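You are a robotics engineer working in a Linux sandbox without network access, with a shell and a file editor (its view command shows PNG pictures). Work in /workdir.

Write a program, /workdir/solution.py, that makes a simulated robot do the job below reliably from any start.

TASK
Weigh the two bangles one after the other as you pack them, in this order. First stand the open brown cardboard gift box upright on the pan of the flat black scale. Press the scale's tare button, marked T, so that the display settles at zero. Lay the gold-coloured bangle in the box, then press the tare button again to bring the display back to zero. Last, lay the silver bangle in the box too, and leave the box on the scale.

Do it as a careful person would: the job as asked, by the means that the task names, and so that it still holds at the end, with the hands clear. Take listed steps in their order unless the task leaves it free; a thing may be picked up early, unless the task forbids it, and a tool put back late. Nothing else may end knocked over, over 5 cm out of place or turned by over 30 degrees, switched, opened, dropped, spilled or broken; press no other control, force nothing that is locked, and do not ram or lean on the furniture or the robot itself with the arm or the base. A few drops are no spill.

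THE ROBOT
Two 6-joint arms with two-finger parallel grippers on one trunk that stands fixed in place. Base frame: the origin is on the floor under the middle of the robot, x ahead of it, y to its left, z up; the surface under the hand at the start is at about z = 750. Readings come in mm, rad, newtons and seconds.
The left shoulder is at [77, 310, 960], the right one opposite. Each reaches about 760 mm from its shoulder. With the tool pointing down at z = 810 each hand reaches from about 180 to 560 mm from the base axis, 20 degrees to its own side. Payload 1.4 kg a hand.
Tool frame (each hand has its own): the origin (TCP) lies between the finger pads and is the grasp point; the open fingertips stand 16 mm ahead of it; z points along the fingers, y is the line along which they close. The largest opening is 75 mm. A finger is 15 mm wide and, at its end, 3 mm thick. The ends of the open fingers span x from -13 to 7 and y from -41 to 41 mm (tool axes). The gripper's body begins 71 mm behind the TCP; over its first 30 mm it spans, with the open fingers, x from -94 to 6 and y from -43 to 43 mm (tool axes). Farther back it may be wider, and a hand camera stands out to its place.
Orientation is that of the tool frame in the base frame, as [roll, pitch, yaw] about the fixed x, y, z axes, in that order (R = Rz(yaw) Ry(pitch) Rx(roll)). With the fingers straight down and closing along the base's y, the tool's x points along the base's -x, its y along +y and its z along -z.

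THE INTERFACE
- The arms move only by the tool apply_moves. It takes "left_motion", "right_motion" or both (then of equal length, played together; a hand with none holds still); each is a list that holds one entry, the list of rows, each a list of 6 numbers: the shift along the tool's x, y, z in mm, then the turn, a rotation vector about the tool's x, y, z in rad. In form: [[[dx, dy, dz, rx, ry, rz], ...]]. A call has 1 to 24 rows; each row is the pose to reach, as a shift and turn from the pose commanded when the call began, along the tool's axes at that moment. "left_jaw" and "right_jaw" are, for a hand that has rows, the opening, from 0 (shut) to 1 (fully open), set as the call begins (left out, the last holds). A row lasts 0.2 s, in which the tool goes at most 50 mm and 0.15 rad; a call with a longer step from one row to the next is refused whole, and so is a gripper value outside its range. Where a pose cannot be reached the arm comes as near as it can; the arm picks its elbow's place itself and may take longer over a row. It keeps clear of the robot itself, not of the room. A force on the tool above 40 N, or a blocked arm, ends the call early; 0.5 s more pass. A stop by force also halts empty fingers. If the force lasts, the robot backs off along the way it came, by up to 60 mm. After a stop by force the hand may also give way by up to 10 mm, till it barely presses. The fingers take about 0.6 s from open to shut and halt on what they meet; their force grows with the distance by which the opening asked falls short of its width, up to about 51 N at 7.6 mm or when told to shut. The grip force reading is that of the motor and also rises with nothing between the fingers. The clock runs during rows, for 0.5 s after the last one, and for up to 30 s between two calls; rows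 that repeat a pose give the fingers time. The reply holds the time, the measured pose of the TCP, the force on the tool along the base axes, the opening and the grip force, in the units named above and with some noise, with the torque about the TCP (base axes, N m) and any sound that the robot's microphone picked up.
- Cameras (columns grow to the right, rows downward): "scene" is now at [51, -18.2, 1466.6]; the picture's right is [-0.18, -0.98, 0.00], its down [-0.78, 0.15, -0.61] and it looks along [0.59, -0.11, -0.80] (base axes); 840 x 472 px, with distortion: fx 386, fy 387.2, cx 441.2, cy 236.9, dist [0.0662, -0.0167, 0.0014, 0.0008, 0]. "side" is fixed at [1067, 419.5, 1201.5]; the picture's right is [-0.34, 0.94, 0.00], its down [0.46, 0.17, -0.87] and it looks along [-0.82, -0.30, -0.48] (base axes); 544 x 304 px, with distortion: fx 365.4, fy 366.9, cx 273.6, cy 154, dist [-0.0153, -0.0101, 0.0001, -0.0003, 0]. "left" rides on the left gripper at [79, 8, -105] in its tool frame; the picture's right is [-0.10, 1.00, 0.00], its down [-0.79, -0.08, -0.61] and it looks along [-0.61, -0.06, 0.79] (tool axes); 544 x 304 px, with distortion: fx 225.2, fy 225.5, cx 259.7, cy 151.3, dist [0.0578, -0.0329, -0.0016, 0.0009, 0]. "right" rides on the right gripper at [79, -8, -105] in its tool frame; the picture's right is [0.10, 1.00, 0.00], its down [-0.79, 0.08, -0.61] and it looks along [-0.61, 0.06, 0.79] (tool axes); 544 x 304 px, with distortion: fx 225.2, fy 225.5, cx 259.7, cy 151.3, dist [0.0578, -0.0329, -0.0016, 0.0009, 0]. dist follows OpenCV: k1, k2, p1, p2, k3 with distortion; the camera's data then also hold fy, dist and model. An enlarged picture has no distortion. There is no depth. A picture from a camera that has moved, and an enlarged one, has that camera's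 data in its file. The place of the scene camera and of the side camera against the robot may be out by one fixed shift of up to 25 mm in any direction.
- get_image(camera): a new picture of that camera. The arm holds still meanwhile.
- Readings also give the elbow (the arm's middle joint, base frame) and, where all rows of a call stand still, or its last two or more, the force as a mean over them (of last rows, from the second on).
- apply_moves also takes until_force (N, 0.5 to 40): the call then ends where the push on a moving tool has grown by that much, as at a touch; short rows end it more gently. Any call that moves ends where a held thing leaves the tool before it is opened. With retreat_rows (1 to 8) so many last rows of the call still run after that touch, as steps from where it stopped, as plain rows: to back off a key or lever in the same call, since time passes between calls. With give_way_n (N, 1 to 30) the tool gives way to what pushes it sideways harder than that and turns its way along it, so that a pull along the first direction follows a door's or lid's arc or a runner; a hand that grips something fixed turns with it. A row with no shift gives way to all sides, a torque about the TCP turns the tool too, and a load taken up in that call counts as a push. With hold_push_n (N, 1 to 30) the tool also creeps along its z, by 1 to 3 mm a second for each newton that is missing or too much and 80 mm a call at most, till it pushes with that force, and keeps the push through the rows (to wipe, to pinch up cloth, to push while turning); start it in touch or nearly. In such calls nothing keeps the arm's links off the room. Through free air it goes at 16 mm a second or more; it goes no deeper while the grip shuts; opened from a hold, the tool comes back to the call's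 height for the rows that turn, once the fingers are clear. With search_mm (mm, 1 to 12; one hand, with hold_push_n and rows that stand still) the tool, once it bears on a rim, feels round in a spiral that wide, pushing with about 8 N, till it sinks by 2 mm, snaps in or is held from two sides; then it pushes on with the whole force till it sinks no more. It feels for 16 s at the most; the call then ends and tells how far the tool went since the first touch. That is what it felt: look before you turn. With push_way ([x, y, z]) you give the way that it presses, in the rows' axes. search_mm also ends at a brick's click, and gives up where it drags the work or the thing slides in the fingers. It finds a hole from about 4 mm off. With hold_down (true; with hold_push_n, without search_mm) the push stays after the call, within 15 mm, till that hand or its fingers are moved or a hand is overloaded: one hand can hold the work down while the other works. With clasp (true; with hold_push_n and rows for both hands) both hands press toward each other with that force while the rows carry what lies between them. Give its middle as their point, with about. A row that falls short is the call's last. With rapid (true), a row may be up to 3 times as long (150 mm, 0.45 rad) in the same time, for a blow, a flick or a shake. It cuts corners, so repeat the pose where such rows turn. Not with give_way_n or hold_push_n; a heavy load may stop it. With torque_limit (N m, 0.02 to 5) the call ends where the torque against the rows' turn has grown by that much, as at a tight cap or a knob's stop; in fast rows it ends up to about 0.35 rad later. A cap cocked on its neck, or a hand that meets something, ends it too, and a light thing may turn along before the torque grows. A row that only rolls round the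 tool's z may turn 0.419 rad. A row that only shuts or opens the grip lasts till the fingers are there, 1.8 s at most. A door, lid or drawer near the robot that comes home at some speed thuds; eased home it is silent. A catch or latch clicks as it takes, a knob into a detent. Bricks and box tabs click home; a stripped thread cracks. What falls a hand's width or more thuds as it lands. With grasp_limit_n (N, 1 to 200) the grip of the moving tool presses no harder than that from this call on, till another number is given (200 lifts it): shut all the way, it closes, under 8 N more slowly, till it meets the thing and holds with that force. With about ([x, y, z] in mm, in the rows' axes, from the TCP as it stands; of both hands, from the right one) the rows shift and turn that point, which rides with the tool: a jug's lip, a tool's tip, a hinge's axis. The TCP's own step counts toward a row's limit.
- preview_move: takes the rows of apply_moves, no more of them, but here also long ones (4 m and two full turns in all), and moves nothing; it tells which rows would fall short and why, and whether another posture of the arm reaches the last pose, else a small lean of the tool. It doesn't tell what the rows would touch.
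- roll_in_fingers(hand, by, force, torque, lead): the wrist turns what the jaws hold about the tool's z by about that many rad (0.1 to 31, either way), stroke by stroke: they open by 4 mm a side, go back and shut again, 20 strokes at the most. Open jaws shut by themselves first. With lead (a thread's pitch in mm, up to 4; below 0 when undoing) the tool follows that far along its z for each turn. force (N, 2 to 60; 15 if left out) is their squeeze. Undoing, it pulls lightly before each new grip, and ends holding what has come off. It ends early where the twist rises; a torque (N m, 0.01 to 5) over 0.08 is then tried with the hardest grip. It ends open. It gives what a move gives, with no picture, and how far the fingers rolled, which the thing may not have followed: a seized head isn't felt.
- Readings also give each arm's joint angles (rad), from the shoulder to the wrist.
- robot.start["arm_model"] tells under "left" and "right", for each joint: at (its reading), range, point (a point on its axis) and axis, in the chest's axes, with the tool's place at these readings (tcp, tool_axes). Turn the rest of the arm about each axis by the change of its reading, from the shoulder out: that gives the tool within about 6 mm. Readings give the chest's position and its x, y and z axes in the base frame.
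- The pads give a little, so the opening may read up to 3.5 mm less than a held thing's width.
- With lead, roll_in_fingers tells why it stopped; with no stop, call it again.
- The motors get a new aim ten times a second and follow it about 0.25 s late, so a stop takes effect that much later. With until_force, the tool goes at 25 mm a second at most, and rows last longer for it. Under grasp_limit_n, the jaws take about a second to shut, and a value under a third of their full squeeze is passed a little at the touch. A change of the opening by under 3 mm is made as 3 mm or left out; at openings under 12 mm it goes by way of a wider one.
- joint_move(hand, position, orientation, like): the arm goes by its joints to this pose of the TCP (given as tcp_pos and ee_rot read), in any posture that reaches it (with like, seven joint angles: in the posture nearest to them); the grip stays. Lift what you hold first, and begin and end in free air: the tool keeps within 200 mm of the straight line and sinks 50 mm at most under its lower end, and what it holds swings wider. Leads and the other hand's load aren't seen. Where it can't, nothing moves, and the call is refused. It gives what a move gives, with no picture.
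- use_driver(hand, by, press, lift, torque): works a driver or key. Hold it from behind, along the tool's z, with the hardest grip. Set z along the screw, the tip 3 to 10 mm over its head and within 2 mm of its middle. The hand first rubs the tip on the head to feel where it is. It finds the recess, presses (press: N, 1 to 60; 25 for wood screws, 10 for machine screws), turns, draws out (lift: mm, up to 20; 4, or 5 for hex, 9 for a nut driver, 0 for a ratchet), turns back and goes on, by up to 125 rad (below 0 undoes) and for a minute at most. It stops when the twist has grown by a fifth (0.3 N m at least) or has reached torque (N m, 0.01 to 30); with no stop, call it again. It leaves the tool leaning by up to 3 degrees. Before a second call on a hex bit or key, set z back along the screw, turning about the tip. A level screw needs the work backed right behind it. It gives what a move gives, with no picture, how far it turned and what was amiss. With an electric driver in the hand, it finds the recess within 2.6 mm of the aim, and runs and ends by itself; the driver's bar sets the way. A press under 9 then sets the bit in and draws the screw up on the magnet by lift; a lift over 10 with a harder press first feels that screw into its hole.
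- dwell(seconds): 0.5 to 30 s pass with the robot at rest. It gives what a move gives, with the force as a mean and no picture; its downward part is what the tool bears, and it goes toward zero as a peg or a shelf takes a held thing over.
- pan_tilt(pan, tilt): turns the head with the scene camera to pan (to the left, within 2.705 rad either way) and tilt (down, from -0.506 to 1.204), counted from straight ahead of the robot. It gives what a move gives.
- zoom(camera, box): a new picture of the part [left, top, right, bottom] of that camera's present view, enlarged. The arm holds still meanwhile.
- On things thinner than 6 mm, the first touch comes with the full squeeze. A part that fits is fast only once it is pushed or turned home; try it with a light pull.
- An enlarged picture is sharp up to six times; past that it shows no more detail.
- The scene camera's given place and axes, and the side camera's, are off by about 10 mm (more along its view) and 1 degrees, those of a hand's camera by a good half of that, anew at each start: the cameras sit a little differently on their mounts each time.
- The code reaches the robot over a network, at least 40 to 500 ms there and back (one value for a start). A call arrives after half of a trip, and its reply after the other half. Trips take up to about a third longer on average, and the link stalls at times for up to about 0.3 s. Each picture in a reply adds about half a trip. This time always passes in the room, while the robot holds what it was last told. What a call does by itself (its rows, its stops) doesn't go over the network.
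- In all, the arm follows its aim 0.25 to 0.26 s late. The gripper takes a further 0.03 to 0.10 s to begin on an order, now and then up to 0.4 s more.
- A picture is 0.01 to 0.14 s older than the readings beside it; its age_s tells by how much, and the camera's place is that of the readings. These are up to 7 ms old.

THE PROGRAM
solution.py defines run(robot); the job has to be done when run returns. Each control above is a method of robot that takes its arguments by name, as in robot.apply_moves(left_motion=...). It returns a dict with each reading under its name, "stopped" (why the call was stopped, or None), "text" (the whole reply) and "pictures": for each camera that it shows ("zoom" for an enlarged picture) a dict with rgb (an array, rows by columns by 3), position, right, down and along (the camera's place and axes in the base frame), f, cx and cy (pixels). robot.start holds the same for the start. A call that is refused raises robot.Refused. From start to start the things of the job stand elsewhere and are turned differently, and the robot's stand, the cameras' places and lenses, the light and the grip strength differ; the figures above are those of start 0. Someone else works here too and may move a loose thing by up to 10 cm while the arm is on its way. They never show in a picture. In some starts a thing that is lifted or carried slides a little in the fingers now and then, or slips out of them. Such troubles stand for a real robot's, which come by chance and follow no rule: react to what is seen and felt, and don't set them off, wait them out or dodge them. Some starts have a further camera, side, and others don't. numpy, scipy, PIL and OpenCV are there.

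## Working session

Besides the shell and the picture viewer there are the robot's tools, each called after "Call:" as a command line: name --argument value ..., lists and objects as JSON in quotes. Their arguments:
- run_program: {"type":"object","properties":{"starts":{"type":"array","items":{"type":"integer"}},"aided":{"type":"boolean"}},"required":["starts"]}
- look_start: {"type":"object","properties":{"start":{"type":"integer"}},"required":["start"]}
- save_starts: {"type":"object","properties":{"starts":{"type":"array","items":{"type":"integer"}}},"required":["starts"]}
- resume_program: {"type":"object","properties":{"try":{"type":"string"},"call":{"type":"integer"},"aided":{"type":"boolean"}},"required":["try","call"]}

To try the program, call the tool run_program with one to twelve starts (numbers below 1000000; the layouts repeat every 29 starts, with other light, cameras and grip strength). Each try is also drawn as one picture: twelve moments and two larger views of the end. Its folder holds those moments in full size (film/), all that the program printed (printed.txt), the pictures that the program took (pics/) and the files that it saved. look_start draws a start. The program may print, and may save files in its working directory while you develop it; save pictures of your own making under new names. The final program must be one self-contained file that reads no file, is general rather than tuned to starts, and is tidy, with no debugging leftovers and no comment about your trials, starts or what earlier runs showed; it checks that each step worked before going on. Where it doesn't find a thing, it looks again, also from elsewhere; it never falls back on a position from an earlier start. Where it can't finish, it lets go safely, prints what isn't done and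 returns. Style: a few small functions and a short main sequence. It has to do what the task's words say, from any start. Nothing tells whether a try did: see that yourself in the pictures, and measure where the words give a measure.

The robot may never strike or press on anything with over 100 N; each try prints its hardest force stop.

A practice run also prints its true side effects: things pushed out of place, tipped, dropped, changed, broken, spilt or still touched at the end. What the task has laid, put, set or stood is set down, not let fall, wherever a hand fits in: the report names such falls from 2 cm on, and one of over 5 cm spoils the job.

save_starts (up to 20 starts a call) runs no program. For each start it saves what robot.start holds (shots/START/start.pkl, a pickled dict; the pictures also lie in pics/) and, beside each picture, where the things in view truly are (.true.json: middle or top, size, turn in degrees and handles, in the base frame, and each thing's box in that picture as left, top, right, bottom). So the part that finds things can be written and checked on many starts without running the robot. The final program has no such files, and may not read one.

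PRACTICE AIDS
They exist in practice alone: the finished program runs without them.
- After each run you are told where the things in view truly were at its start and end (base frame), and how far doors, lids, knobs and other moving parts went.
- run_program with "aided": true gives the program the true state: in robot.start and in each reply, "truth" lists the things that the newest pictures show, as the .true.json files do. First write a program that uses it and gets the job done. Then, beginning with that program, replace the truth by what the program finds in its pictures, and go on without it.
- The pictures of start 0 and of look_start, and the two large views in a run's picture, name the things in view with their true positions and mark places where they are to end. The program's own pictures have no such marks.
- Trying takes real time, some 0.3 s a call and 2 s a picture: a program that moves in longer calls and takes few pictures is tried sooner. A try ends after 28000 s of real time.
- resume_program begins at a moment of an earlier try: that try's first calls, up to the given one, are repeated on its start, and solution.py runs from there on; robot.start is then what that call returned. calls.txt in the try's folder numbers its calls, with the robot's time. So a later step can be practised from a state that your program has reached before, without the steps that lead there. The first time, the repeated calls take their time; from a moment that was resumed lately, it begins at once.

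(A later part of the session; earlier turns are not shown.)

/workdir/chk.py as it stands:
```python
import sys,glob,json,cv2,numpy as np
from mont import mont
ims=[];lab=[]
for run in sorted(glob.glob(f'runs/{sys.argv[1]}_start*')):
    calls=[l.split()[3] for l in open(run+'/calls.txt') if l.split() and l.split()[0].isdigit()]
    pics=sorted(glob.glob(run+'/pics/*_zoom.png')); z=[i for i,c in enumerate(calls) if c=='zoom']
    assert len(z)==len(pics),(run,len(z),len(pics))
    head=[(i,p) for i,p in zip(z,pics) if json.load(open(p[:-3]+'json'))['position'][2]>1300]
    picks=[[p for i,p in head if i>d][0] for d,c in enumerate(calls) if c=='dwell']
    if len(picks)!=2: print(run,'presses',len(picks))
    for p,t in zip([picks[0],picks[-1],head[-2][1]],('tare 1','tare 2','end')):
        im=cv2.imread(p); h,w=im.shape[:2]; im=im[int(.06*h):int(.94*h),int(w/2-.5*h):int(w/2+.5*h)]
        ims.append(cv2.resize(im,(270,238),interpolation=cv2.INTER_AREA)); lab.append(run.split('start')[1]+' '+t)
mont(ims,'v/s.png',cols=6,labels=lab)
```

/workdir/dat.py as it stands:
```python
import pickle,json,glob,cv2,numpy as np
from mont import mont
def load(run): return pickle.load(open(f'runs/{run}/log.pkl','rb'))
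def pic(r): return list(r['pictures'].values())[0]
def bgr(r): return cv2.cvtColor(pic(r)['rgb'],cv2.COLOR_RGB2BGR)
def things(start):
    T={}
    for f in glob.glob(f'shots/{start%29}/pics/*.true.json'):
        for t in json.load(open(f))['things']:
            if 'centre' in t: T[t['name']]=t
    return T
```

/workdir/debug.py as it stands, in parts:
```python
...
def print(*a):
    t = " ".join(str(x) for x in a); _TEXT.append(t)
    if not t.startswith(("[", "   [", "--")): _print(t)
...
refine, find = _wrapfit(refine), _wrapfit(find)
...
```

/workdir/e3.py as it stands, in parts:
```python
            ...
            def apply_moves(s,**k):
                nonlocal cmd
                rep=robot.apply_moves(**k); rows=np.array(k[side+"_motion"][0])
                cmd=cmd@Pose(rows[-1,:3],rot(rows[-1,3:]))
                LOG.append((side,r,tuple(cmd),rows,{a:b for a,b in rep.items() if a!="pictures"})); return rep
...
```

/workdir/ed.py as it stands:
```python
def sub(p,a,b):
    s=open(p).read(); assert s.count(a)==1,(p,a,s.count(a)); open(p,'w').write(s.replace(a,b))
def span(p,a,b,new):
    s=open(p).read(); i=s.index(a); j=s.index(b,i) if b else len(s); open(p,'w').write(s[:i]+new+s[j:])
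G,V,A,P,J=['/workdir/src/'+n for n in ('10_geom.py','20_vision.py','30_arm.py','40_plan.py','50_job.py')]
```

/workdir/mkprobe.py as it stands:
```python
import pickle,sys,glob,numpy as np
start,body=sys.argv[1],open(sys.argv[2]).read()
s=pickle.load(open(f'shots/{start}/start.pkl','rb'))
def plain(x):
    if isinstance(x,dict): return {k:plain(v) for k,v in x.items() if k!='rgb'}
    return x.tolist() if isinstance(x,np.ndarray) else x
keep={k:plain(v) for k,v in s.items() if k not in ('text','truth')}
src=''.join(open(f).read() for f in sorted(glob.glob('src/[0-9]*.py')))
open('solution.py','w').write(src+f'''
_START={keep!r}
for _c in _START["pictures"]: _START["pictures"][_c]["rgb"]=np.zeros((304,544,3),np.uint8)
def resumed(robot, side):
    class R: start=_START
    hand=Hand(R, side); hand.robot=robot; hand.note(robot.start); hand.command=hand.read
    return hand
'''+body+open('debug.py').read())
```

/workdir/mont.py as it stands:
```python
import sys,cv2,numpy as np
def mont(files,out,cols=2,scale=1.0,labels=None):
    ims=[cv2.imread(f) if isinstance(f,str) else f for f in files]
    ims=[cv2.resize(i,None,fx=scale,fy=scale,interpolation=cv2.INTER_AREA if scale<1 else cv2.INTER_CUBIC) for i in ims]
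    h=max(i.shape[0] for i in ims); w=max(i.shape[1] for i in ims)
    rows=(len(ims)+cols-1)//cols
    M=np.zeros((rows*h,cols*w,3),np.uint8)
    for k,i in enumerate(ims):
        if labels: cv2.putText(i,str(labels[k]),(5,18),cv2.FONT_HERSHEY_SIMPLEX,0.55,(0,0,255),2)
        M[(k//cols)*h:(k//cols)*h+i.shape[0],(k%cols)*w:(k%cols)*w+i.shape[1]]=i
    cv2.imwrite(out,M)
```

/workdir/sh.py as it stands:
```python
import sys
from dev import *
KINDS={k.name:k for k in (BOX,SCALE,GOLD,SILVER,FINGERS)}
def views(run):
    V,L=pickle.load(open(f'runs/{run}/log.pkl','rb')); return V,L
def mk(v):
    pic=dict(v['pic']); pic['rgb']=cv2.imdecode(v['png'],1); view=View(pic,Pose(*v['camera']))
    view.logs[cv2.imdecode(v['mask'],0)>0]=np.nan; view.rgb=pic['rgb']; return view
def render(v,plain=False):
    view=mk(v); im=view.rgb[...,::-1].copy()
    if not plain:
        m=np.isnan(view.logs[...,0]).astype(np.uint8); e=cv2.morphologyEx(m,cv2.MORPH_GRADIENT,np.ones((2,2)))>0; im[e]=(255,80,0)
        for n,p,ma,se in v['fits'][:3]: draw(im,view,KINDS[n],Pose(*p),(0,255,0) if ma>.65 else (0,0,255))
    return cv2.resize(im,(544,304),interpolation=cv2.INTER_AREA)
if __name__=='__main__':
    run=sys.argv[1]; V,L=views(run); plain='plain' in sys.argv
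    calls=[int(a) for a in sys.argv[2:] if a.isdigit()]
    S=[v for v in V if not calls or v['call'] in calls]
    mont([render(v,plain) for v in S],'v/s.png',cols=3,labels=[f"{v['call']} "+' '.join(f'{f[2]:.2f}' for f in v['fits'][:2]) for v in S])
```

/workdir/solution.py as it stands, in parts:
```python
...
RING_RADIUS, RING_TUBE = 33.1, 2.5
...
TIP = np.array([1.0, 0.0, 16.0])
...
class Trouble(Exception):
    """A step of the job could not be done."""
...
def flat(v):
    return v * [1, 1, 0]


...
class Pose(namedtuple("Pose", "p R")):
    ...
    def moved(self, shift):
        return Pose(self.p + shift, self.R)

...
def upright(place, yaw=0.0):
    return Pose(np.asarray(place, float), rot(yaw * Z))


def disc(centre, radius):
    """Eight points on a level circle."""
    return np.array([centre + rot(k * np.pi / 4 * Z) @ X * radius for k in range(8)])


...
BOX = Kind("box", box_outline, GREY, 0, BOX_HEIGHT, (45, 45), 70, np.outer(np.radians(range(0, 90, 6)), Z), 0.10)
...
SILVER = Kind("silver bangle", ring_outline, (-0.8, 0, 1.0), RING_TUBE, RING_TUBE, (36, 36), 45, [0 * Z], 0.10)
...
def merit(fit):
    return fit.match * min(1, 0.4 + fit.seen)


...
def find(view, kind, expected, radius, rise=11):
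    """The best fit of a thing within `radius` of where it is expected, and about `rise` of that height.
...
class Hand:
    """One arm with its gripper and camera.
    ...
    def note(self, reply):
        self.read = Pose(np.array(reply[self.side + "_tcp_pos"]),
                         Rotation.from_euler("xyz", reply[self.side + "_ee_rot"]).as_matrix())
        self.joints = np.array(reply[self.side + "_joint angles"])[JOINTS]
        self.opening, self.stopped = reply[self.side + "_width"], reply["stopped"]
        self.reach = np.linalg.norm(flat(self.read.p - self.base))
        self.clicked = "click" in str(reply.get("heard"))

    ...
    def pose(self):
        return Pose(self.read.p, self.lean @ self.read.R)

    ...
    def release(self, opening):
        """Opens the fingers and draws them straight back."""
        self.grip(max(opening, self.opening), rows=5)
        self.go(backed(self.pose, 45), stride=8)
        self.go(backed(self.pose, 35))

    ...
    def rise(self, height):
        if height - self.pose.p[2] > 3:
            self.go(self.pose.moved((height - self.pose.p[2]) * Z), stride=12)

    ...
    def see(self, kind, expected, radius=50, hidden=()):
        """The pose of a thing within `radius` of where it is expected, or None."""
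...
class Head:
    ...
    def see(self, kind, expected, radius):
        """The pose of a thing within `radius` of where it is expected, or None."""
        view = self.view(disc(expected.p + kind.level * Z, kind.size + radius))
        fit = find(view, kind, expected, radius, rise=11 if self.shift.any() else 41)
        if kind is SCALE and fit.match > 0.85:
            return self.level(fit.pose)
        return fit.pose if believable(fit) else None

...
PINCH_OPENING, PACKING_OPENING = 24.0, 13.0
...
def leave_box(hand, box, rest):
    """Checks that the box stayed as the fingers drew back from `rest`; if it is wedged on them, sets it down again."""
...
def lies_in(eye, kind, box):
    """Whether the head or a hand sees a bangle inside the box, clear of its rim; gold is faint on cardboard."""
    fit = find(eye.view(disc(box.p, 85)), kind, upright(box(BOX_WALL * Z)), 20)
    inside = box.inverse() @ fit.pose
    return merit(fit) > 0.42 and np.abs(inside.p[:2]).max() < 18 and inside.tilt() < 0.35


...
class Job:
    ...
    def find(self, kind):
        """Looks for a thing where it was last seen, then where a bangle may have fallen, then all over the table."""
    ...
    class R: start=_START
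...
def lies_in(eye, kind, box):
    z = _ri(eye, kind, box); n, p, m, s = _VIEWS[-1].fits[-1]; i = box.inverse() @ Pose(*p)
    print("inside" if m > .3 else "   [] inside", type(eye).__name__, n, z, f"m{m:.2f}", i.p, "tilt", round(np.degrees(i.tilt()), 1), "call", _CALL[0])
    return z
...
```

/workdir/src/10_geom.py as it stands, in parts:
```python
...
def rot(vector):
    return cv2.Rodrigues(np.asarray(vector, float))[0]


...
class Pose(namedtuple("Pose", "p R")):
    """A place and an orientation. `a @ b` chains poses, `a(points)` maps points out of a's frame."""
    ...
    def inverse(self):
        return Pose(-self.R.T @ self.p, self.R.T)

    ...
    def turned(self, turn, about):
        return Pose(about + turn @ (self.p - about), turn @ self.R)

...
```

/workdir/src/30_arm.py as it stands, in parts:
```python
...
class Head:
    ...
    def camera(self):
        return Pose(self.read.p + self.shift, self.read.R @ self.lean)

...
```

```bash
cd /workdir && python3 - <<'EOF'
import pickle,glob
n=m=0
for f in sorted(glob.glob('runs/01[0-58]_start*/log.pkl')):
    V,L=pickle.load(open(f,'rb'))
    for c,name,r in L:
        if name!='apply_moves': continue
        n+=1
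        t=[l for l in r['text'].split('\n') if 'out of reach' in l or 'short' in l]
        if t: m+=1; print(f[5:-8],c,t)
print(n,m)
V,L=pickle.load(open('runs/025_start226/log.pkl','rb'))
print([k for k in L[3][2] if not k.startswith(('left_','right_'))], L[3][2]['stopped'])
EOF
ls runs/017_start226; tail -62 src/50_job.py | head -5; sed -n '/^def put_back/,/^def lies_in/p' src/50_job.py
```

```text
5869 0
['stopped', 'text', 'clock', 'right hand out of reach, approached as far as the arm can', "right joints allow a turn about the tool's z of", 'chest position', 'chest axes', 'head pan, tilt'] None
calls.txt
film
film.png
pics
printed.txt
solution.py
            self.places[BOX.name] = upright(scale(PAN))
            self.park()
        raise Trouble("the box doesn't stay on the pan")

    def pack(self, kind):
def put_back(hand, kind, grasp, origin):
    """Sets whatever is still in the fingers down where it was taken from."""
    for _ in range(3):
        with suppress(Trouble, hand.robot.Refused):
            if hand.opening > 0.2:
                carry(hand, kind, grasp, origin.moved(max(hand.pose.p[2] - origin.p[2], 15) * Z))
                hand.touch_down(origin)
            return


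def leave_box(hand, box, rest):
    """Checks that the box stayed as the fingers drew back from `rest`; if it is wedged on them, sets it down again."""
    for lift in (8, 12):
        if hand.see(BOX, box.moved(hand.pose.p - rest.p), 15) is None:
            break
        hand.touch_down(rest)
        hand.grip(0, rows=6)
        hand.rise(hand.pose.p[2] + lift)
        rest = hand.pose
        hand.release(PACKING_OPENING)


def transfer(hands, kind, place, picks, base_kind, base, settings):
    """Moves a thing onto the scale or into the box. The silver bangle is let go with the fingertips just above
    the gold one, so that they don't spread between that and the box's wall."""
    hand, hold = plan_transfer(hands, kind, lambda hold: picks(place, hold), lambda grasp: settings(base, grasp))
    grasp = pinch(kind, hold)
    hand.misses.append(hold)
    hand.travel(backed(choose(hand, settings(base, grasp)).tool, HOVER), opening=FULL_OPENING)
    hand.calibrate()
    base, lean = hand.see(base_kind, base) or base, hand.lean
    straddle(hand, kind, place, lambda place: picks(place, hold))
    origin, hand.lean = Pose(hand.read.p, lean @ hand.read.R), lean
    try:
        hand.grip(0, rows=6, grasp_limit_n=20)
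        hand.rise(origin.p[2] + 28)
        base = put(hand, kind, grasp, base_kind, base, settings)
        if kind is SILVER:
            hand.rise(hand.pose.p[2] + 2 * RING_TUBE + 1)
    except (Trouble, hand.robot.Refused):
        put_back(hand, kind, grasp, origin)
        raise
    finally:
        rest = hand.pose
        hand.release(PINCH_OPENING if kind is BOX else PACKING_OPENING)
    if kind is not BOX:
        leave_box(hand, base, rest)
    hand.misses.pop()
    return hand, base


def lies_in(eye, kind, box):
```

```bash
cd /workdir && python3 - <<'EOF'
from ed import *
sub(J, '''        if hand.see(BOX, box.moved(hand.pose.p - rest.p), 15) is None:
            break
''', '''        along = box.moved(hand.pose.p - rest.p)
        view = hand.view(disc(along.p + BOX.level * Z, BOX.size + 15))
        stayed = find(view, BOX, box, 15)
        if stayed.match > 0.85 or merit(find(view, BOX, along, 15)) < max(merit(stayed) + 0.05, 0.7):
            break
''')
EOF
cat > p1.py <<'EOF'
def run(robot):
    side = min(("left","right"), key=lambda s: robot.start[s+"_tcp_pos"][2])
    hand = resumed(robot, side)
    hand.note(robot.apply_moves(**{side + "_motion": [[[0, 0, 2 * k, 0, 0, 0] for k in range(1, 9)]]}, until_force=0.5))
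    hand.command = hand.read
    print(side, hand.pose.p, hand.opening, hand.stopped)
    if not hand.stopped: return
    box = hand.see(BOX, upright(flat(hand.pose(TIP + 33 * Y)) + 768 * Z), 30)
    print("box", box and box.p)
    if NEW: hand.rise(hand.pose.p[2] + 2 * RING_TUBE + 1)
    rest = hand.pose
    hand.release(PACKING_OPENING)
    leave_box(hand, box, rest)
    print(lies_in(hand, SILVER, hand.see(BOX, box, 30) or box))
NEW = False
EOF
python3 mkprobe.py 226 p1.py && python3 -m py_compile solution.py
```

```text
(no output)
```

Call:
resume_program --try "017_start226" --call 139

```text
start 226: the program ran to its end; ended at 261 s after 19 calls; force stops 0; side effects: none; picture: runs/027_start226/film.png
truly, at the start (base frame, mm): gift box middle [776.0, 183.0, 764.0], turned -162.0 degrees; kitchen scale pan top [585.0, -20.0, 768.0], turned -135.0 degrees; kitchen scale tare button middle [473.0, 15.0, 769.0], slid to -0.0 (shut 0.0, open 2.0); brass bangle middle [357.0, -88.0, 752.0], turned -96.0 degrees; gift box top [776.0, 183.0, 751.0], turned -162.0 degrees; silver bangle middle [441.0, -237.0, 752.0], turned -64.0 degrees; kitchen scale middle [573.0, -7.0, 759.0], turned -135.0 degrees; pliers middle [630.0, -259.0, 758.0], turned -65.0 degrees; teaspoon middle [523.0, -382.0, 757.0], turned -50.0 degrees
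truly, at the end (base frame, mm): gift box middle [581.0, -21.0, 782.0], turned 172.0 degrees; kitchen scale pan top [585.0, -20.0, 768.0], turned -135.0 degrees; kitchen scale tare button middle [473.0, 15.0, 769.0], slid to -0.0 (shut 0.0, open 2.0); brass bangle middle [589.0, -15.0, 772.0], turned -99.0 degrees; gift box top [581.0, -21.0, 769.0], turned 172.0 degrees; silver bangle middle [582.0, -24.0, 776.0], turned -61.0 degrees; kitchen scale middle [573.0, -7.0, 759.0], turned -135.0 degrees; pliers middle [630.0, -259.0, 758.0], turned -65.0 degrees; ruler middle [615.0, -375.0, 751.0], turned -43.0 degrees; teaspoon middle [523.0, -382.0, 757.0], turned -50.0 degrees; blue pearl bead middle [933.0, 21.0, 766.0], turned -124.0 degrees; cream pearl bead middle [940.0, 30.0, 766.0], turned -138.0 degrees; bead organiser lid middle [879.0, -267.0, 777.0], turned to -0.0 degrees (shut 0.0, open 110.0); bead organiser box middle [879.0, -267.0, 764.0], turned -134.0 degrees
truly, parts that move: kitchen scale tare button slides from 0 (shut) to 2 (open) mm: -0 at the start, -0 to -0 on the way, -0 at the end; bead organiser lid turns from 0 (shut) to 110 (open) degrees: -0 at the start, -0 to -0 on the way, -0 at the end
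   STOP stopped in row 2 (right hand): the force on the tool changed by as much as was asked; the commanded pose now lies on the row's line, as far along as the tool got call 1
right [550.9 -20.3 792.5] 4.3 stopped in row 2 (right hand): the force on the tool changed by as much as was asked; the commanded pose now lies on the row's line, as far along as the tool got
box [582.1  -2.7 773.2]
inside Hand silver bangle True m1.00 [-3.4 -3.3  4.5] tilt 5.8 call 19
True
```

```bash
cd /workdir && cat $(ls -d runs/*_start226 | tail -1)/debug.txt; sed -i 's/^NEW = False/NEW = True/' p1.py; python3 mkprobe.py 226 p1.py
```

```text
   STOP stopped in row 2 (right hand): the force on the tool changed by as much as was asked; the commanded pose now lies on the row's line, as far along as the tool got call 1
right [550.9 -20.3 792.5] 4.3 stopped in row 2 (right hand): the force on the tool changed by as much as was asked; the commanded pose now lies on the row's line, as far along as the tool got
   [2] find box m0.84 s0.90 p[582.7  -2.5 774.5] d[-2.8 11.   6.5] yaw80 tilt2.2 cpu1.3
box [582.1  -2.7 773.2]
[3] r n5 to[550.9 -20.3 792.5] err[-0.5  1.   3.2] ang[0.4 0.  0. ] w12.1   
[4] r n6 to[544.4 -20.5 840.3] err[-1.8 -0.7 -8.1] ang[-0.6  0.7  0.2] w12.1   
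[5] r n2 to[538.4 -21.8 866.9] err[-0.8 -0.6 -5.4] ang[-0.3  0.1  0.2] w12.1   
-- leave_box
   [6] find box m0.47 s1.09 p[582.1  -7.3 777. ] d[ 0.  -4.6  3.8] yaw84 tilt4.1 cpu1.2
   [6] find box m0.71 s0.94 p[594.6  -6.3 837.3] d[25.9 -1.5 -4.9] yaw84 tilt4.1 cpu1.1
[7] r n8 to[550.9 -20.3 800.5] err[-2.6 -1.8 -5.1] ang[-0.6  1.2 -0.2] w12.1   
[8] r n1 to[550.9 -20.3 795.5] err[-4.3  0.   0.2] ang[-0.5  1.   0.2] w12.1   
[9] r n1 to[550.9 -20.3 790.5] err[-2.4 -1.1  5.4] ang[-0.1  0.2  0. ] w12.1   
[10] r n2 to[550.9 -20.3 785.5] err[-2.  -1.1  8.9] ang[-0.2  0.7  0.2] w12.1   
[11] r n2 to[550.9 -20.3 780.5] err[-2.8  0.9 13.4] ang[-0.1  0.4  0.3] w12.1   
[12] r n6 to[548.1 -19.4 793.9] err[ 1.7  0.1 -2.8] ang[ 0.1 -0.2 -0.1] w3.9   
[13] r n1 to[549.8 -19.3 799.1] err[1.9 0.7 3.8] ang[-0.  -0.4  0. ] w3.9   
[14] r n5 to[551.7 -18.6 802.9] err[ 0.3 -0.1  0.3] ang[0. 0. 0.] w12.9   
[15] r n6 to[545.9 -19.6 847.8] err[ 0.7  1.3 -2.5] ang[ 0.1 -0.2  0.2] w12.9   
[16] r n2 to[541.7 -19.1 880. ] err[ 1.   1.2 -0.3] ang[ 0.1 -0.3  0.1] w12.9   
   [17] find box m0.95 s1.13 p[582.6  -3.2 776. ] d[ 0.6 -0.5  2.8] yaw79 tilt0.1 cpu0.0
   [18] find box m0.96 s1.13 p[582.6  -3.3 776.1] d[ 0.6 -0.6  2.9] yaw79 tilt0.1 cpu0.0
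   [19] find silver bangle m1.00 s1.00 p[585.3  -7.5 780.6] d[ 2.6 -4.   3. ] yaw0 tilt5.8 cpu0.0
inside Hand silver bangle True m1.00 [-3.4 -3.3  4.5] tilt 5.8 call 19
True
```

Call:
resume_program --try "017_start226" --call 139

```text
start 226: the program ran to its end; ended at 246 s after 9 calls; force stops 0; side effects: none; picture: runs/028_start226/film.png
truly, at the start (base frame, mm): gift box middle [776.0, 183.0, 764.0], turned -162.0 degrees; kitchen scale pan top [585.0, -20.0, 768.0], turned -135.0 degrees; kitchen scale tare button middle [473.0, 15.0, 769.0], slid to -0.0 (shut 0.0, open 2.0); brass bangle middle [357.0, -88.0, 752.0], turned -96.0 degrees; gift box top [776.0, 183.0, 751.0], turned -162.0 degrees; silver bangle middle [441.0, -237.0, 752.0], turned -64.0 degrees; kitchen scale middle [573.0, -7.0, 759.0], turned -135.0 degrees; pliers middle [630.0, -259.0, 758.0], turned -65.0 degrees; teaspoon middle [523.0, -382.0, 757.0], turned -50.0 degrees
truly, at the end (base frame, mm): gift box middle [580.0, -21.0, 782.0], turned 173.0 degrees; kitchen scale pan top [585.0, -20.0, 768.0], turned -135.0 degrees; kitchen scale tare button middle [473.0, 15.0, 769.0], slid to -0.0 (shut 0.0, open 2.0); brass bangle middle [588.0, -15.0, 772.0], turned -97.0 degrees; gift box top [580.0, -21.0, 769.0], turned 173.0 degrees; silver bangle middle [582.0, -20.0, 777.0], turned -63.0 degrees; kitchen scale middle [573.0, -7.0, 759.0], turned -135.0 degrees; pliers middle [630.0, -259.0, 758.0], turned -65.0 degrees; ruler middle [615.0, -375.0, 751.0], turned -43.0 degrees; teaspoon middle [523.0, -382.0, 757.0], turned -50.0 degrees; bead organiser lid middle [879.0, -267.0, 777.0], turned to -0.0 degrees (shut 0.0, open 110.0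); bead organiser box middle [879.0, -267.0, 764.0], turned -134.0 degrees
truly, parts that move: kitchen scale tare button slides from 0 (shut) to 2 (open) mm: -0 at the start, -0 to -0 on the way, -0 at the end; bead organiser lid turns from 0 (shut) to 110 (open) degrees: -0 at the start, -0 to -0 on the way, -0 at the end
   STOP stopped in row 2 (right hand): the force on the tool changed by as much as was asked; the commanded pose now lies on the row's line, as far along as the tool got call 1
right [551.1 -20.3 792.6] 4.3 stopped in row 2 (right hand): the force on the tool changed by as much as was asked; the commanded pose now lies on the row's line, as far along as the tool got
box [582.3  -2.7 773.2]
inside Hand silver bangle True m1.00 [ 0.6 -3.4  3.6] tilt 2.1 call 9
True
```

```bash
cd /workdir && cat $(ls -d runs/*_start226 | tail -1)/debug.txt
```

```text
   STOP stopped in row 2 (right hand): the force on the tool changed by as much as was asked; the commanded pose now lies on the row's line, as far along as the tool got call 1
right [551.1 -20.3 792.6] 4.3 stopped in row 2 (right hand): the force on the tool changed by as much as was asked; the commanded pose now lies on the row's line, as far along as the tool got
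   [2] find box m0.85 s0.90 p[583.   -2.5 774.5] d[-2.7 10.9  6.5] yaw80 tilt2.2 cpu1.4
box [582.3  -2.7 773.2]
[3] r n1 to[551.1 -20.3 798.6] err[ 1.6  0.4 -1.3] ang[ 0.2 -0.2 -0. ] w4.3   
[4] r n5 to[552.7 -19.9 797.3] err[1.8 0.4 5.1] ang[-0.1 -0.4 -0.1] w13.3   
[5] r n6 to[548.  -20.6 846.9] err[ 1.6  0.9 -1.7] ang[ 0.1 -0.3  0.3] w13.3   
[6] r n2 to[544.4 -20.6 879.8] err[ 0.5  1.2 -1.3] ang[-0.1 -0.3  0.2] w13.3   
-- leave_box
   [7] find box m0.93 s1.12 p[580.3  -3.5 775.7] d[-1.9 -0.7  2.6] yaw81 tilt0.2 cpu0.9
   [8] find box m0.94 s1.12 p[580.2  -3.5 775.9] d[-2.1 -0.7  2.7] yaw81 tilt0.3 cpu0.0
   [9] find silver bangle m1.00 s1.00 p[584.2  -3.4 779.7] d[3.5 0.  2.1] yaw0 tilt2.1 cpu0.0
inside Hand silver bangle True m1.00 [ 0.6 -3.4  3.6] tilt 2.1 call 9
True
```

```bash
cd /workdir && cat dev.py | head -20; cat > t33.py <<'EOF'
from sh import *
import glob,re
from multiprocessing import Pool
def pose_of(r,s): return Pose(np.array(r[s+'_tcp_pos']),Rotation.from_euler('xyz',r[s+'_ee_rot']).as_matrix())
def held(view,along,tip,R):
    swings=[0*Z]+[way*0.2*axis for axis in R.T[:2] for way in (1,-1)]
    return max((refine(view,BOX,along.turned(rot(s),tip),slack=[15]*3+[0.2]*3,pivot=along.inverse()(tip)) for s in swings),key=merit)
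def one(run):
    V,L=views(run); L={c:r for c,n,r in L}; out=[]
    T=open(f'runs/{run}/debug.txt').read()
    if run[:3]>='024':
        calls={'024':[5],'025':[5,13],'027':[6,17],'028':[7]}[run[:3]]
    else: calls=[int(c)-1 for c in re.findall(r'inside Hand .* call (\d+)',T)]
    for c in calls:
        v=[v for v in V if v['call']==c][0]; view=mk(v)
        s=min(('left','right'),key=lambda s:np.linalg.norm(np.array(L[c][s+'_tcp_pos'])-view.camera.p))
        now,rest=pose_of(L[c],s),pose_of(L[c-4] if c>4 else L[c-3],s)
        box=Pose(*[v for v in V][0]['fits'][0][1]) if run[:3]>='024' else Pose(*v['args'][0][1])
        along=box.moved(now.p-rest.p)
        st=find(view,BOX,box,15); li=find(view,BOX,along,15); h=held(view,along,now(TIP),now.R)
        out.append((run,c,round(now.p[2]-rest.p[2]),*[round(merit(f),2) for f in (st,li,h)],round(h.pose.p[2]-box.p[2])))
    return out
runs=[r[5:] for r in sorted(glob.glob('runs/01[23]_*')+glob.glob('runs/02[4578]_*'))]
with Pool(8) as p: R=sum(p.map(one,runs),[])
for r in R:
    if r[0][:3]>='024' or r[3]<.88 or r[5]>.6: print(*r)
print(len(R),'min stayed',sorted(r[3] for r in R if r[0][:3]<'024')[:5])
EOF
OMP_NUM_THREADS=1 python3 t33.py
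```

```text
import glob
from dat import *
for f in sorted(glob.glob('/workdir/src/[0-9]*.py')): exec(compile(open(f).read(),f,'exec'))
np.set_printoptions(precision=1,suppress=True,linewidth=160)
def draw(img,view,kind,pose,col=(0,255,0),k=1):
    rows=kind.outline(pose.inverse()(view.camera.p))
    for u,v in view.project(pose(rows[:,:3])):
        if abs(u)<3000 and abs(v)<3000: cv2.circle(img,(int(((u+.5)*k-.5)*16),int(((v+.5)*k-.5)*16)),16,col,-1,cv2.LINE_AA,4)
def tool(r,side): return Pose(np.array(r[side+'_tcp_pos']),Rotation.from_euler('xyz',r[side+'_ee_rot']).as_matrix())
def truepose(T,kind):
    t=T[{'box':'gift box','scale':'kitchen scale','gold bangle':'brass bangle','silver bangle':'silver bangle'}[kind.name]]
    return upright([*t['centre'][:2],768 if kind is SCALE else 750],np.radians(t['yaw']))
def mount(start,side): return tool(start,side).inverse()@camera_pose(start['pictures'][side])multiprocessing.pool.RemoteTraceback: 
"""
Traceback (most recent call last):
  File "/workdir/t33.py", line 16, in one
    s=min(('left','right'),key=lambda s:np.linalg.norm(np.array(L[c][s+'_tcp_pos'])-view.camera.p))
  File "/workdir/t33.py", line 16, in <lambda>
    s=min(('left','right'),key=lambda s:np.linalg.norm(np.array(L[c][s+'_tcp_pos'])-view.camera.p))
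                                                                ~~~~^^^^^^^^^^^^^^
KeyError: 'left_tcp_pos'
"""

The above exception was the direct cause of the following exception:

Traceback (most recent call last):
  File "/workdir/t33.py", line 24, in <module>
    with Pool(8) as p: R=sum(p.map(one,runs),[])
                             ~~~~~^^^^^^^^^^
KeyError: 'left_tcp_pos'
```

```bash
cd /workdir && sed -i "s/L={c:r for c,n,r in L}/L={c:r for c,n,r in L if n=='apply_moves'}/; s/np.array(L\[c\]\[s/np.array(L[c-1][s/; s/pose_of(L\[c\],s)/pose_of(L[c-1],s)/; s/L\[c-4\] if c>4 else L\[c-3\]/L[c-3]/" t33.py && OMP_NUM_THREADS=1 python3 t33.py
```

```text
024_start226 5 36 0.59 0.64 0.68 43
025_start226 5 52 0.48 0.64 0.62 49
025_start226 13 81 0.95 0.52 0.51 75
027_start226 6 66 0.48 0.72 0.74 75
027_start226 17 76 0.95 0.48 0.41 87
028_start226 7 76 0.93 0.49 0.39 69
6 min stayed []
```

```bash
cd /workdir && grep -h -B3 "inside Hand" runs/015_start*/debug.txt | head -12; grep -h "inside\|ring_in\|lies" runs/013_start*/debug.txt | head -5; ls -d runs/01[0-58]_* | wc -l
```

```text
[150] r n2 to[527.3 -85.6 864. ] err[4.1 2.4 4.3] ang[ 0.5 -0.7 -0. ] w12.9   
   [151] find box m0.89 s1.06 p[550.6 -60.6 772.5] d[5.2 4.4 5.1] yaw74 tilt1.4 cpu1.4
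   [152] find gold bangle m0.81 s1.00 p[554.7 -64.8 772.5] d[ 6.1 -2.9 -0.9] yaw-0 tilt0.5 cpu0.6
inside Hand gold bangle True m0.81 [-1.2 -6.7  0.6] tilt 0.5 call 152
--
[230] r n2 to[525.6 -82.  867.8] err[-0.2 -0.4 -3.3] ang[-0.2  0.2 -0.1] w13.3   
   [231] find box m0.89 s1.06 p[546.  -61.6 767.5] d[0.6 0.8 0.1] yaw75 tilt0.1 cpu2.0
   [232] find silver bangle m1.00 s1.00 p[549.9 -58.5 773.7] d[4.  3.2 4.8] yaw0 tilt1.4 cpu0.0
inside Hand silver bangle True m1.00 [ 4.1 -3.   6.3] tilt 1.4 call 232
--
[157] r n2 to[508.5  -0.8 869.6] err[-0.1 -0.1  3.4] ang[ 0.2 -0.2  0.1] w13.4   
   [158] find box m0.95 s1.07 p[544.1  12.2 770.8] d[-2.3  1.5  0.4] yaw88 tilt0.1 cpu0.0
inside True [-6.5 -0.2  8.3] tilt 0.0 call 87
inside True [-9.1 -2.5  8.4] tilt 1.2 call 91
inside True [-3.3  2.7  6.1] tilt 0.0 call 139
inside True [ 0.1  4.2 -0.5] tilt 0.4 call 142
inside True [ 3.1 -3.1  1. ] tilt 0.0 call 99
58
```

```bash
cd /workdir && python3 - <<'EOF'
s=open('t33.py').read()
s=s.replace("""else: calls=[int(c)-1 for c in re.findall(r'inside Hand .* call (\\d+)',T)]""","""else: calls=[int(c) for c in re.findall(r'\\] [lr] n2 .* w1[1-4]\\.\\d *\\n   \\[(\\d+)\\] find box',T)]""")
s=s.replace("runs/01[23]_*","runs/01[2358]_*")
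open('t33.py','w').write(s)
EOF
OMP_NUM_THREADS=1 python3 t33.py
```

```text
013_start154 101 86 0.98 0.61 0.61 88
015_start148 148 82 0.84 0.55 0.47 87
015_start148 231 85 0.8 0.52 0.36 79
024_start226 5 36 0.59 0.64 0.68 43
025_start226 5 52 0.48 0.64 0.62 49
025_start226 13 81 0.95 0.52 0.51 75
027_start226 6 66 0.48 0.72 0.74 75
027_start226 17 76 0.95 0.48 0.41 87
028_start226 7 76 0.93 0.49 0.39 69
69 min stayed [np.float64(0.8), np.float64(0.84), np.float64(0.88), np.float64(0.88), np.float64(0.89)]
```

```bash
cd /workdir && python3 - <<'EOF'
from ed import *
sub(J, '''        stayed = find(view, BOX, box, 15)
        if stayed.match > 0.85 or merit(find(view, BOX, along, 15)) < max(merit(stayed) + 0.05, 0.7):
''', '''        stayed = merit(find(view, BOX, box, 15))
        if stayed > 0.75 or merit(find(view, BOX, along, 15)) < max(stayed, 0.55):
''')
EOF
cat > inject2.py <<'EOF'
# ================= recovery test: every first pinch ends as if stopped
_grips, _grip = [0], Hand.grip
def grip(self, opening, rows=3, **o):
    _grip(self, opening, rows, **o)
    if "grasp_limit_n" in o:
        _grips[0] += 1
        if _grips[0] % 2: raise Trouble(f"TEST stop in the grip, width {self.opening}")
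Hand.grip = grip
EOF
cat src/[0-9]*.py debug.py inject2.py > solution.py && python3 -m py_compile solution.py
```

```text
(no output)
```

Call:
run_program --starts '[229,226,126,141]'

```text
start 229: the program ran to its end; ended at 354 s after 235 calls; force stops 0; side effects: none; picture: runs/029_start229/film.png
truly, at the start (base frame, mm): gift box middle [590.0, 194.0, 764.0], turned 76.0 degrees; kitchen scale pan top [479.0, -55.0, 768.0], turned -135.0 degrees; kitchen scale tare button middle [367.0, -21.0, 769.0], slid to -0.0 (shut 0.0, open 2.0); brass bangle middle [279.0, -257.0, 752.0], turned -105.0 degrees; gift box top [590.0, 194.0, 751.0], turned 76.0 degrees; silver bangle middle [392.0, -227.0, 752.0], turned -139.0 degrees; kitchen scale middle [467.0, -42.0, 759.0], turned -135.0 degrees; pliers middle [524.0, -294.0, 758.0], turned -65.0 degrees; teaspoon middle [417.0, -417.0, 757.0], turned -50.0 degrees; ruler middle [509.0, -410.0, 751.0], turned -43.0 degrees
truly, at the end (base frame, mm): gift box middle [477.0, -57.0, 782.0], turned 62.0 degrees; kitchen scale pan top [479.0, -55.0, 768.0], turned -135.0 degrees; kitchen scale tare button middle [367.0, -21.0, 769.0], slid to -0.0 (shut 0.0, open 2.0); brass bangle middle [478.0, -55.0, 772.0], turned -56.0 degrees; gift box top [477.0, -57.0, 769.0], turned 62.0 degrees; silver bangle middle [475.0, -54.0, 777.0], turned -133.0 degrees
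truly, parts that move: kitchen scale tare button slides from 0 (shut) to 2 (open) mm: -0 at the start, -0 to 1.9 on the way, -0 at the end; bead organiser lid turns from 0 (shut) to 110 (open) degrees: -0 at the start, -0 to -0 on the way, -0 at the end; top right bead cabinet drawer slides from 0 (shut) to 125 (open) mm: 0 at the start, 0 to 0 on the way, 0 at the end; middle right bead cabinet drawer slides from 0 (shut) to 125 (open) mm: 0 at the start, 0 to 0 on the way, 0 at the end; top third bead cabinet drawer slides from 0 (shut) to 125 (open) mm: 0 at the start, 0 to 0 on the way, 0 at the end; middle third bead cabinet drawer slides from 0 (shut) to 125 (open) mm: 0 at the start, 0 to 0 on the way, 0 at the end
Setback: TEST stop in the grip, width 0.7
Setback: TEST stop in the grip, width 3.6
inside Hand gold bangle True m0.70 [ 1.2  5.5 12.5] tilt 5.8 call 148
Setback: TEST stop in the grip, width 4.3
inside Hand silver bangle True m0.93 [2.3 1.9 6. ] tilt 1.1 call 231
Done: both bangles are weighed and lie in the box on the scale.

start 226: the program ran to its end; ended at 406 s after 236 calls; force stops 0; side effects: none; picture: runs/029_start226/film.png
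truly, at the start (base frame, mm): gift box middle [776.0, 183.0, 764.0], turned -162.0 degrees; kitchen scale pan top [585.0, -20.0, 768.0], turned -135.0 degrees; kitchen scale tare button middle [473.0, 15.0, 769.0], slid to -0.0 (shut 0.0, open 2.0); brass bangle middle [357.0, -88.0, 752.0], turned -96.0 degrees; gift box top [776.0, 183.0, 751.0], turned -162.0 degrees; silver bangle middle [441.0, -237.0, 752.0], turned -64.0 degrees; kitchen scale middle [573.0, -7.0, 759.0], turned -135.0 degrees; pliers middle [630.0, -259.0, 758.0], turned -65.0 degrees; teaspoon middle [523.0, -382.0, 757.0], turned -50.0 degrees
truly, at the end (base frame, mm): gift box middle [577.0, -21.0, 782.0], turned 162.0 degrees; kitchen scale pan top [585.0, -20.0, 768.0], turned -135.0 degrees; kitchen scale tare button middle [473.0, 15.0, 769.0], slid to -0.0 (shut 0.0, open 2.0); brass bangle middle [584.0, -19.0, 772.0], turned -93.0 degrees; gift box top [577.0, -21.0, 769.0], turned 162.0 degrees; silver bangle middle [583.0, -16.0, 777.0], turned -63.0 degrees
truly, parts that move: kitchen scale tare button slides from 0 (shut) to 2 (open) mm: -0 at the start, -0 to 1.3 on the way, -0 at the end; 4 mm gold ring lid turns from 0 (shut) to 105 (open) degrees: -0 at the start, -0 to -0 on the way, -0 at the end; 4 mm silver ring lid turns from 0 (shut) to 105 (open) degrees: -0 at the start, -0 to -0 on the way, -0 at the end; 5 mm gold ring lid turns from 0 (shut) to 105 (open) degrees: -0 at the start, -0 to -0 on the way, -0 at the end; 5 mm silver ring lid turns from 0 (shut) to 105 (open) degrees: -0 at the start, -0 to -0 on the way, -0 at the end; 6 mm gold ring lid turns from 0 (shut) to 105 (open) degrees: -0 at the start, -0 to -0 on the way, -0 at the end; bead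 organiser lid turns from 0 (shut) to 110 (open) degrees: -0 at the start, -0 to -0 on the way, -0 at the end; top right bead cabinet drawer slides from 0 (shut) to 125 (open) mm: 0 at the start, 0 to 0 on the way, 0 at the end
Setback: TEST stop in the grip, width 0.4
ZERO? None 86
Setback: TEST stop in the grip, width 5.1
inside Hand gold bangle True m0.65 [ 0.8 -6.7  4.6] tilt 3.5 call 151
ZERO? None 167
Setback: TEST stop in the grip, width 5.5
inside Hand silver bangle True m0.97 [ 6.6 -6.3  2.6] tilt 2.3 call 232
Done: both bangles are weighed and lie in the box on the scale.

start 126: the program ran to its end; ended at 355 s after 235 calls; force stops 0; side effects: none; picture: runs/029_start126/film.png
truly, at the start (base frame, mm): gift box middle [639.0, 291.0, 764.0], turned -130.0 degrees; kitchen scale pan top [479.0, 16.0, 768.0], turned -135.0 degrees; kitchen scale tare button middle [367.0, 50.0, 769.0], slid to -0.0 (shut 0.0, open 2.0); brass bangle middle [247.0, -81.0, 752.0], turned 100.0 degrees; gift box top [639.0, 291.0, 751.0], turned -130.0 degrees; silver bangle middle [300.0, -247.0, 752.0], turned -165.0 degrees; kitchen scale middle [467.0, 28.0, 759.0], turned -135.0 degrees; pliers middle [524.0, -223.0, 758.0], turned -65.0 degrees; teaspoon middle [417.0, -346.0, 757.0], turned -50.0 degrees; ruler middle [509.0, -339.0, 751.0], turned -43.0 degrees
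truly, at the end (base frame, mm): gift box middle [477.0, 11.0, 782.0], turned -121.0 degrees; kitchen scale pan top [479.0, 16.0, 768.0], turned -135.0 degrees; kitchen scale tare button middle [367.0, 50.0, 769.0], slid to -0.0 (shut 0.0, open 2.0); brass bangle middle [480.0, 13.0, 772.0], turned 3.0 degrees; gift box top [477.0, 11.0, 769.0], turned -121.0 degrees; silver bangle middle [478.0, 13.0, 777.0], turned -113.0 degrees
truly, parts that move: kitchen scale tare button slides from 0 (shut) to 2 (open) mm: -0 at the start, -0 to 1.3 on the way, -0 at the end; bead organiser lid turns from 0 (shut) to 110 (open) degrees: -0 at the start, -0 to -0 on the way, -0 at the end; top right bead cabinet drawer slides from 0 (shut) to 125 (open) mm: 0 at the start, 0 to 0 on the way, 0 at the end; top third bead cabinet drawer slides from 0 (shut) to 125 (open) mm: 0 at the start, 0 to 0 on the way, 0 at the end; top second bead cabinet drawer slides from 0 (shut) to 125 (open) mm: 0 at the start, 0 to 0 on the way, 0 at the end; middle second bead cabinet drawer slides from 0 (shut) to 125 (open) mm: 0 at the start, 0 to 0 on the way, 0 at the end; bottom second bead cabinet drawer slides from 0 (shut) to 125 (open) mm: 0 at the start, 0 to 0 on the way, 0 at the end
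Setback: TEST stop in the grip, width 0.5
ZERO? None 78
Setback: TEST stop in the grip, width 4.6
inside Hand gold bangle True m0.76 [ 2.  -1.7  0.3] tilt 1.6 call 148
ZERO? None 163
Setback: TEST stop in the grip, width 3.8
inside Hand silver bangle True m1.00 [ 2.9 -0.1  5.8] tilt 1.0 call 231
Done: both bangles are weighed and lie in the box on the scale.

start 141: the program ran to its end; ended at 403 s after 248 calls; force stops 0; side effects: none; picture: runs/029_start141/film.png
truly, at the start (base frame, mm): gift box middle [752.0, 257.0, 764.0], turned -2.0 degrees; kitchen scale pan top [515.0, 51.0, 768.0], turned -135.0 degrees; kitchen scale tare button middle [402.0, 86.0, 769.0], slid to -0.0 (shut 0.0, open 2.0); brass bangle middle [339.0, 8.0, 752.0], turned 29.0 degrees; gift box top [752.0, 257.0, 751.0], turned -2.0 degrees; silver bangle middle [388.0, -165.0, 752.0], turned -148.0 degrees; kitchen scale middle [502.0, 64.0, 759.0], turned -135.0 degrees; pliers middle [559.0, -188.0, 758.0], turned -65.0 degrees; teaspoon middle [453.0, -311.0, 757.0], turned -50.0 degrees; ruler middle [544.0, -304.0, 751.0], turned -43.0 degrees
truly, at the end (base frame, mm): gift box middle [511.0, 50.0, 782.0], turned -3.0 degrees; kitchen scale pan top [515.0, 51.0, 768.0], turned -135.0 degrees; kitchen scale tare button middle [402.0, 86.0, 769.0], slid to -0.0 (shut 0.0, open 2.0); brass bangle middle [519.0, 51.0, 772.0], turned -113.0 degrees; gift box top [511.0, 50.0, 769.0], turned -3.0 degrees; silver bangle middle [513.0, 54.0, 777.0], turned -147.0 degrees
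truly, parts that move: kitchen scale tare button slides from 0 (shut) to 2 (open) mm: -0 at the start, -0 to 2 on the way, -0 at the end; 4 mm gold ring lid turns from 0 (shut) to 105 (open) degrees: -0 at the start, -0 to -0 on the way, -0 at the end; 4 mm silver ring lid turns from 0 (shut) to 105 (open) degrees: -0 at the start, -0 to -0 on the way, -0 at the end; 5 mm gold ring lid turns from 0 (shut) to 105 (open) degrees: -0 at the start, -0 to -0 on the way, -0 at the end; 5 mm silver ring lid turns from 0 (shut) to 105 (open) degrees: -0 at the start, -0 to -0 on the way, -0 at the end; bead organiser lid turns from 0 (shut) to 110 (open) degrees: -0 at the start, -0 to -0 on the way, -0 at the end; middle left bead cabinet drawer slides from 0 (shut) to 125 (open) mm: 0 at the start, 0 to 0 on the way, 0 at the end; top right bead cabinet drawer slides from 0 (shut) to 125 (open) mm: 0 at the start, 0 to 0 on the way, 0 at the end
Setback: TEST stop in the grip, width 0.5
ZERO? None 89
Setback: TEST stop in the grip, width 5.2
inside Hand gold bangle True m0.79 [ 1.6 -3.6  1.3] tilt 0.2 call 161
ZERO? None 176
Setback: TEST stop in the grip, width 5.2
inside Hand silver bangle True m1.00 [ 3.4 -3.1  5.5] tilt 1.3 call 244
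Done: both bangles are weighed and lie in the box on the scale.
```

```bash
cd /workdir && python3 chk.py 029 && cp v/s.png v/c029.png && python3 chk.py 017 && cp v/s.png v/c017.png; grep -c CLICK runs/029_*/debug.txt; grep -B4 -h "grasp_limit" runs/029_start229/debug.txt | cut -c1-130 | sed -n 13,24p
```

```text
runs/029_start126/debug.txt:2
runs/029_start141/debug.txt:2
runs/029_start226/debug.txt:2
runs/029_start229/debug.txt:2
[100] r n1 to[ 242.7 -252.4  768.5] err[-3.1 -2.8  0.5] ang[-0.4  0.8  0.2] w24.1   
[101] r n1 to[ 242.7 -252.4  765.3] err[-0.3 -1.5  0.9] ang[-0.   0.3  0.1] w24.1   
[102] r n1 to[ 242.7 -252.4  762.1] err[-0.5 -1.6  2.9] ang[-0.   0.2  0.1] w24.1   
[103] r n1 to[ 242.7 -252.4  759. ] err[-0.5 -1.6  5.8] ang[-0.1  0.2  0.1] w24.1   
[104] r n6 to[ 242.2 -254.   764.8] err[-4.1 -1.5  0.3] ang[-0.2  0.8  0.1] w3.6  {'grasp_limit_n': 20} 
--
[128] r n1 to[ 242.2 -264.3  769.6] err[-1.7 -0.3 -0. ] ang[ 0.1  0.5 -0.3] w24.1   
[129] r n1 to[ 242.2 -264.3  766.5] err[-0.8 -0.8  0.3] ang[0.1 0.2 0.3] w24.1   
[130] r n1 to[ 242.2 -264.3  763.4] err[-0.5 -1.1  2.6] ang[0.1 0.2 0.2] w23.8   
[131] r n1 to[ 242.2 -264.3  760.3] err[-0.8  0.   5.4] ang[0.1 0.2 0.4] w23.8   
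[132] r n6 to[ 241.4 -264.3  765.7] err[0.7 0.1 0.6] ang[ 0.  -0.1 -0.1] w5.8  {'grasp_limit_n': 20} 
--
```

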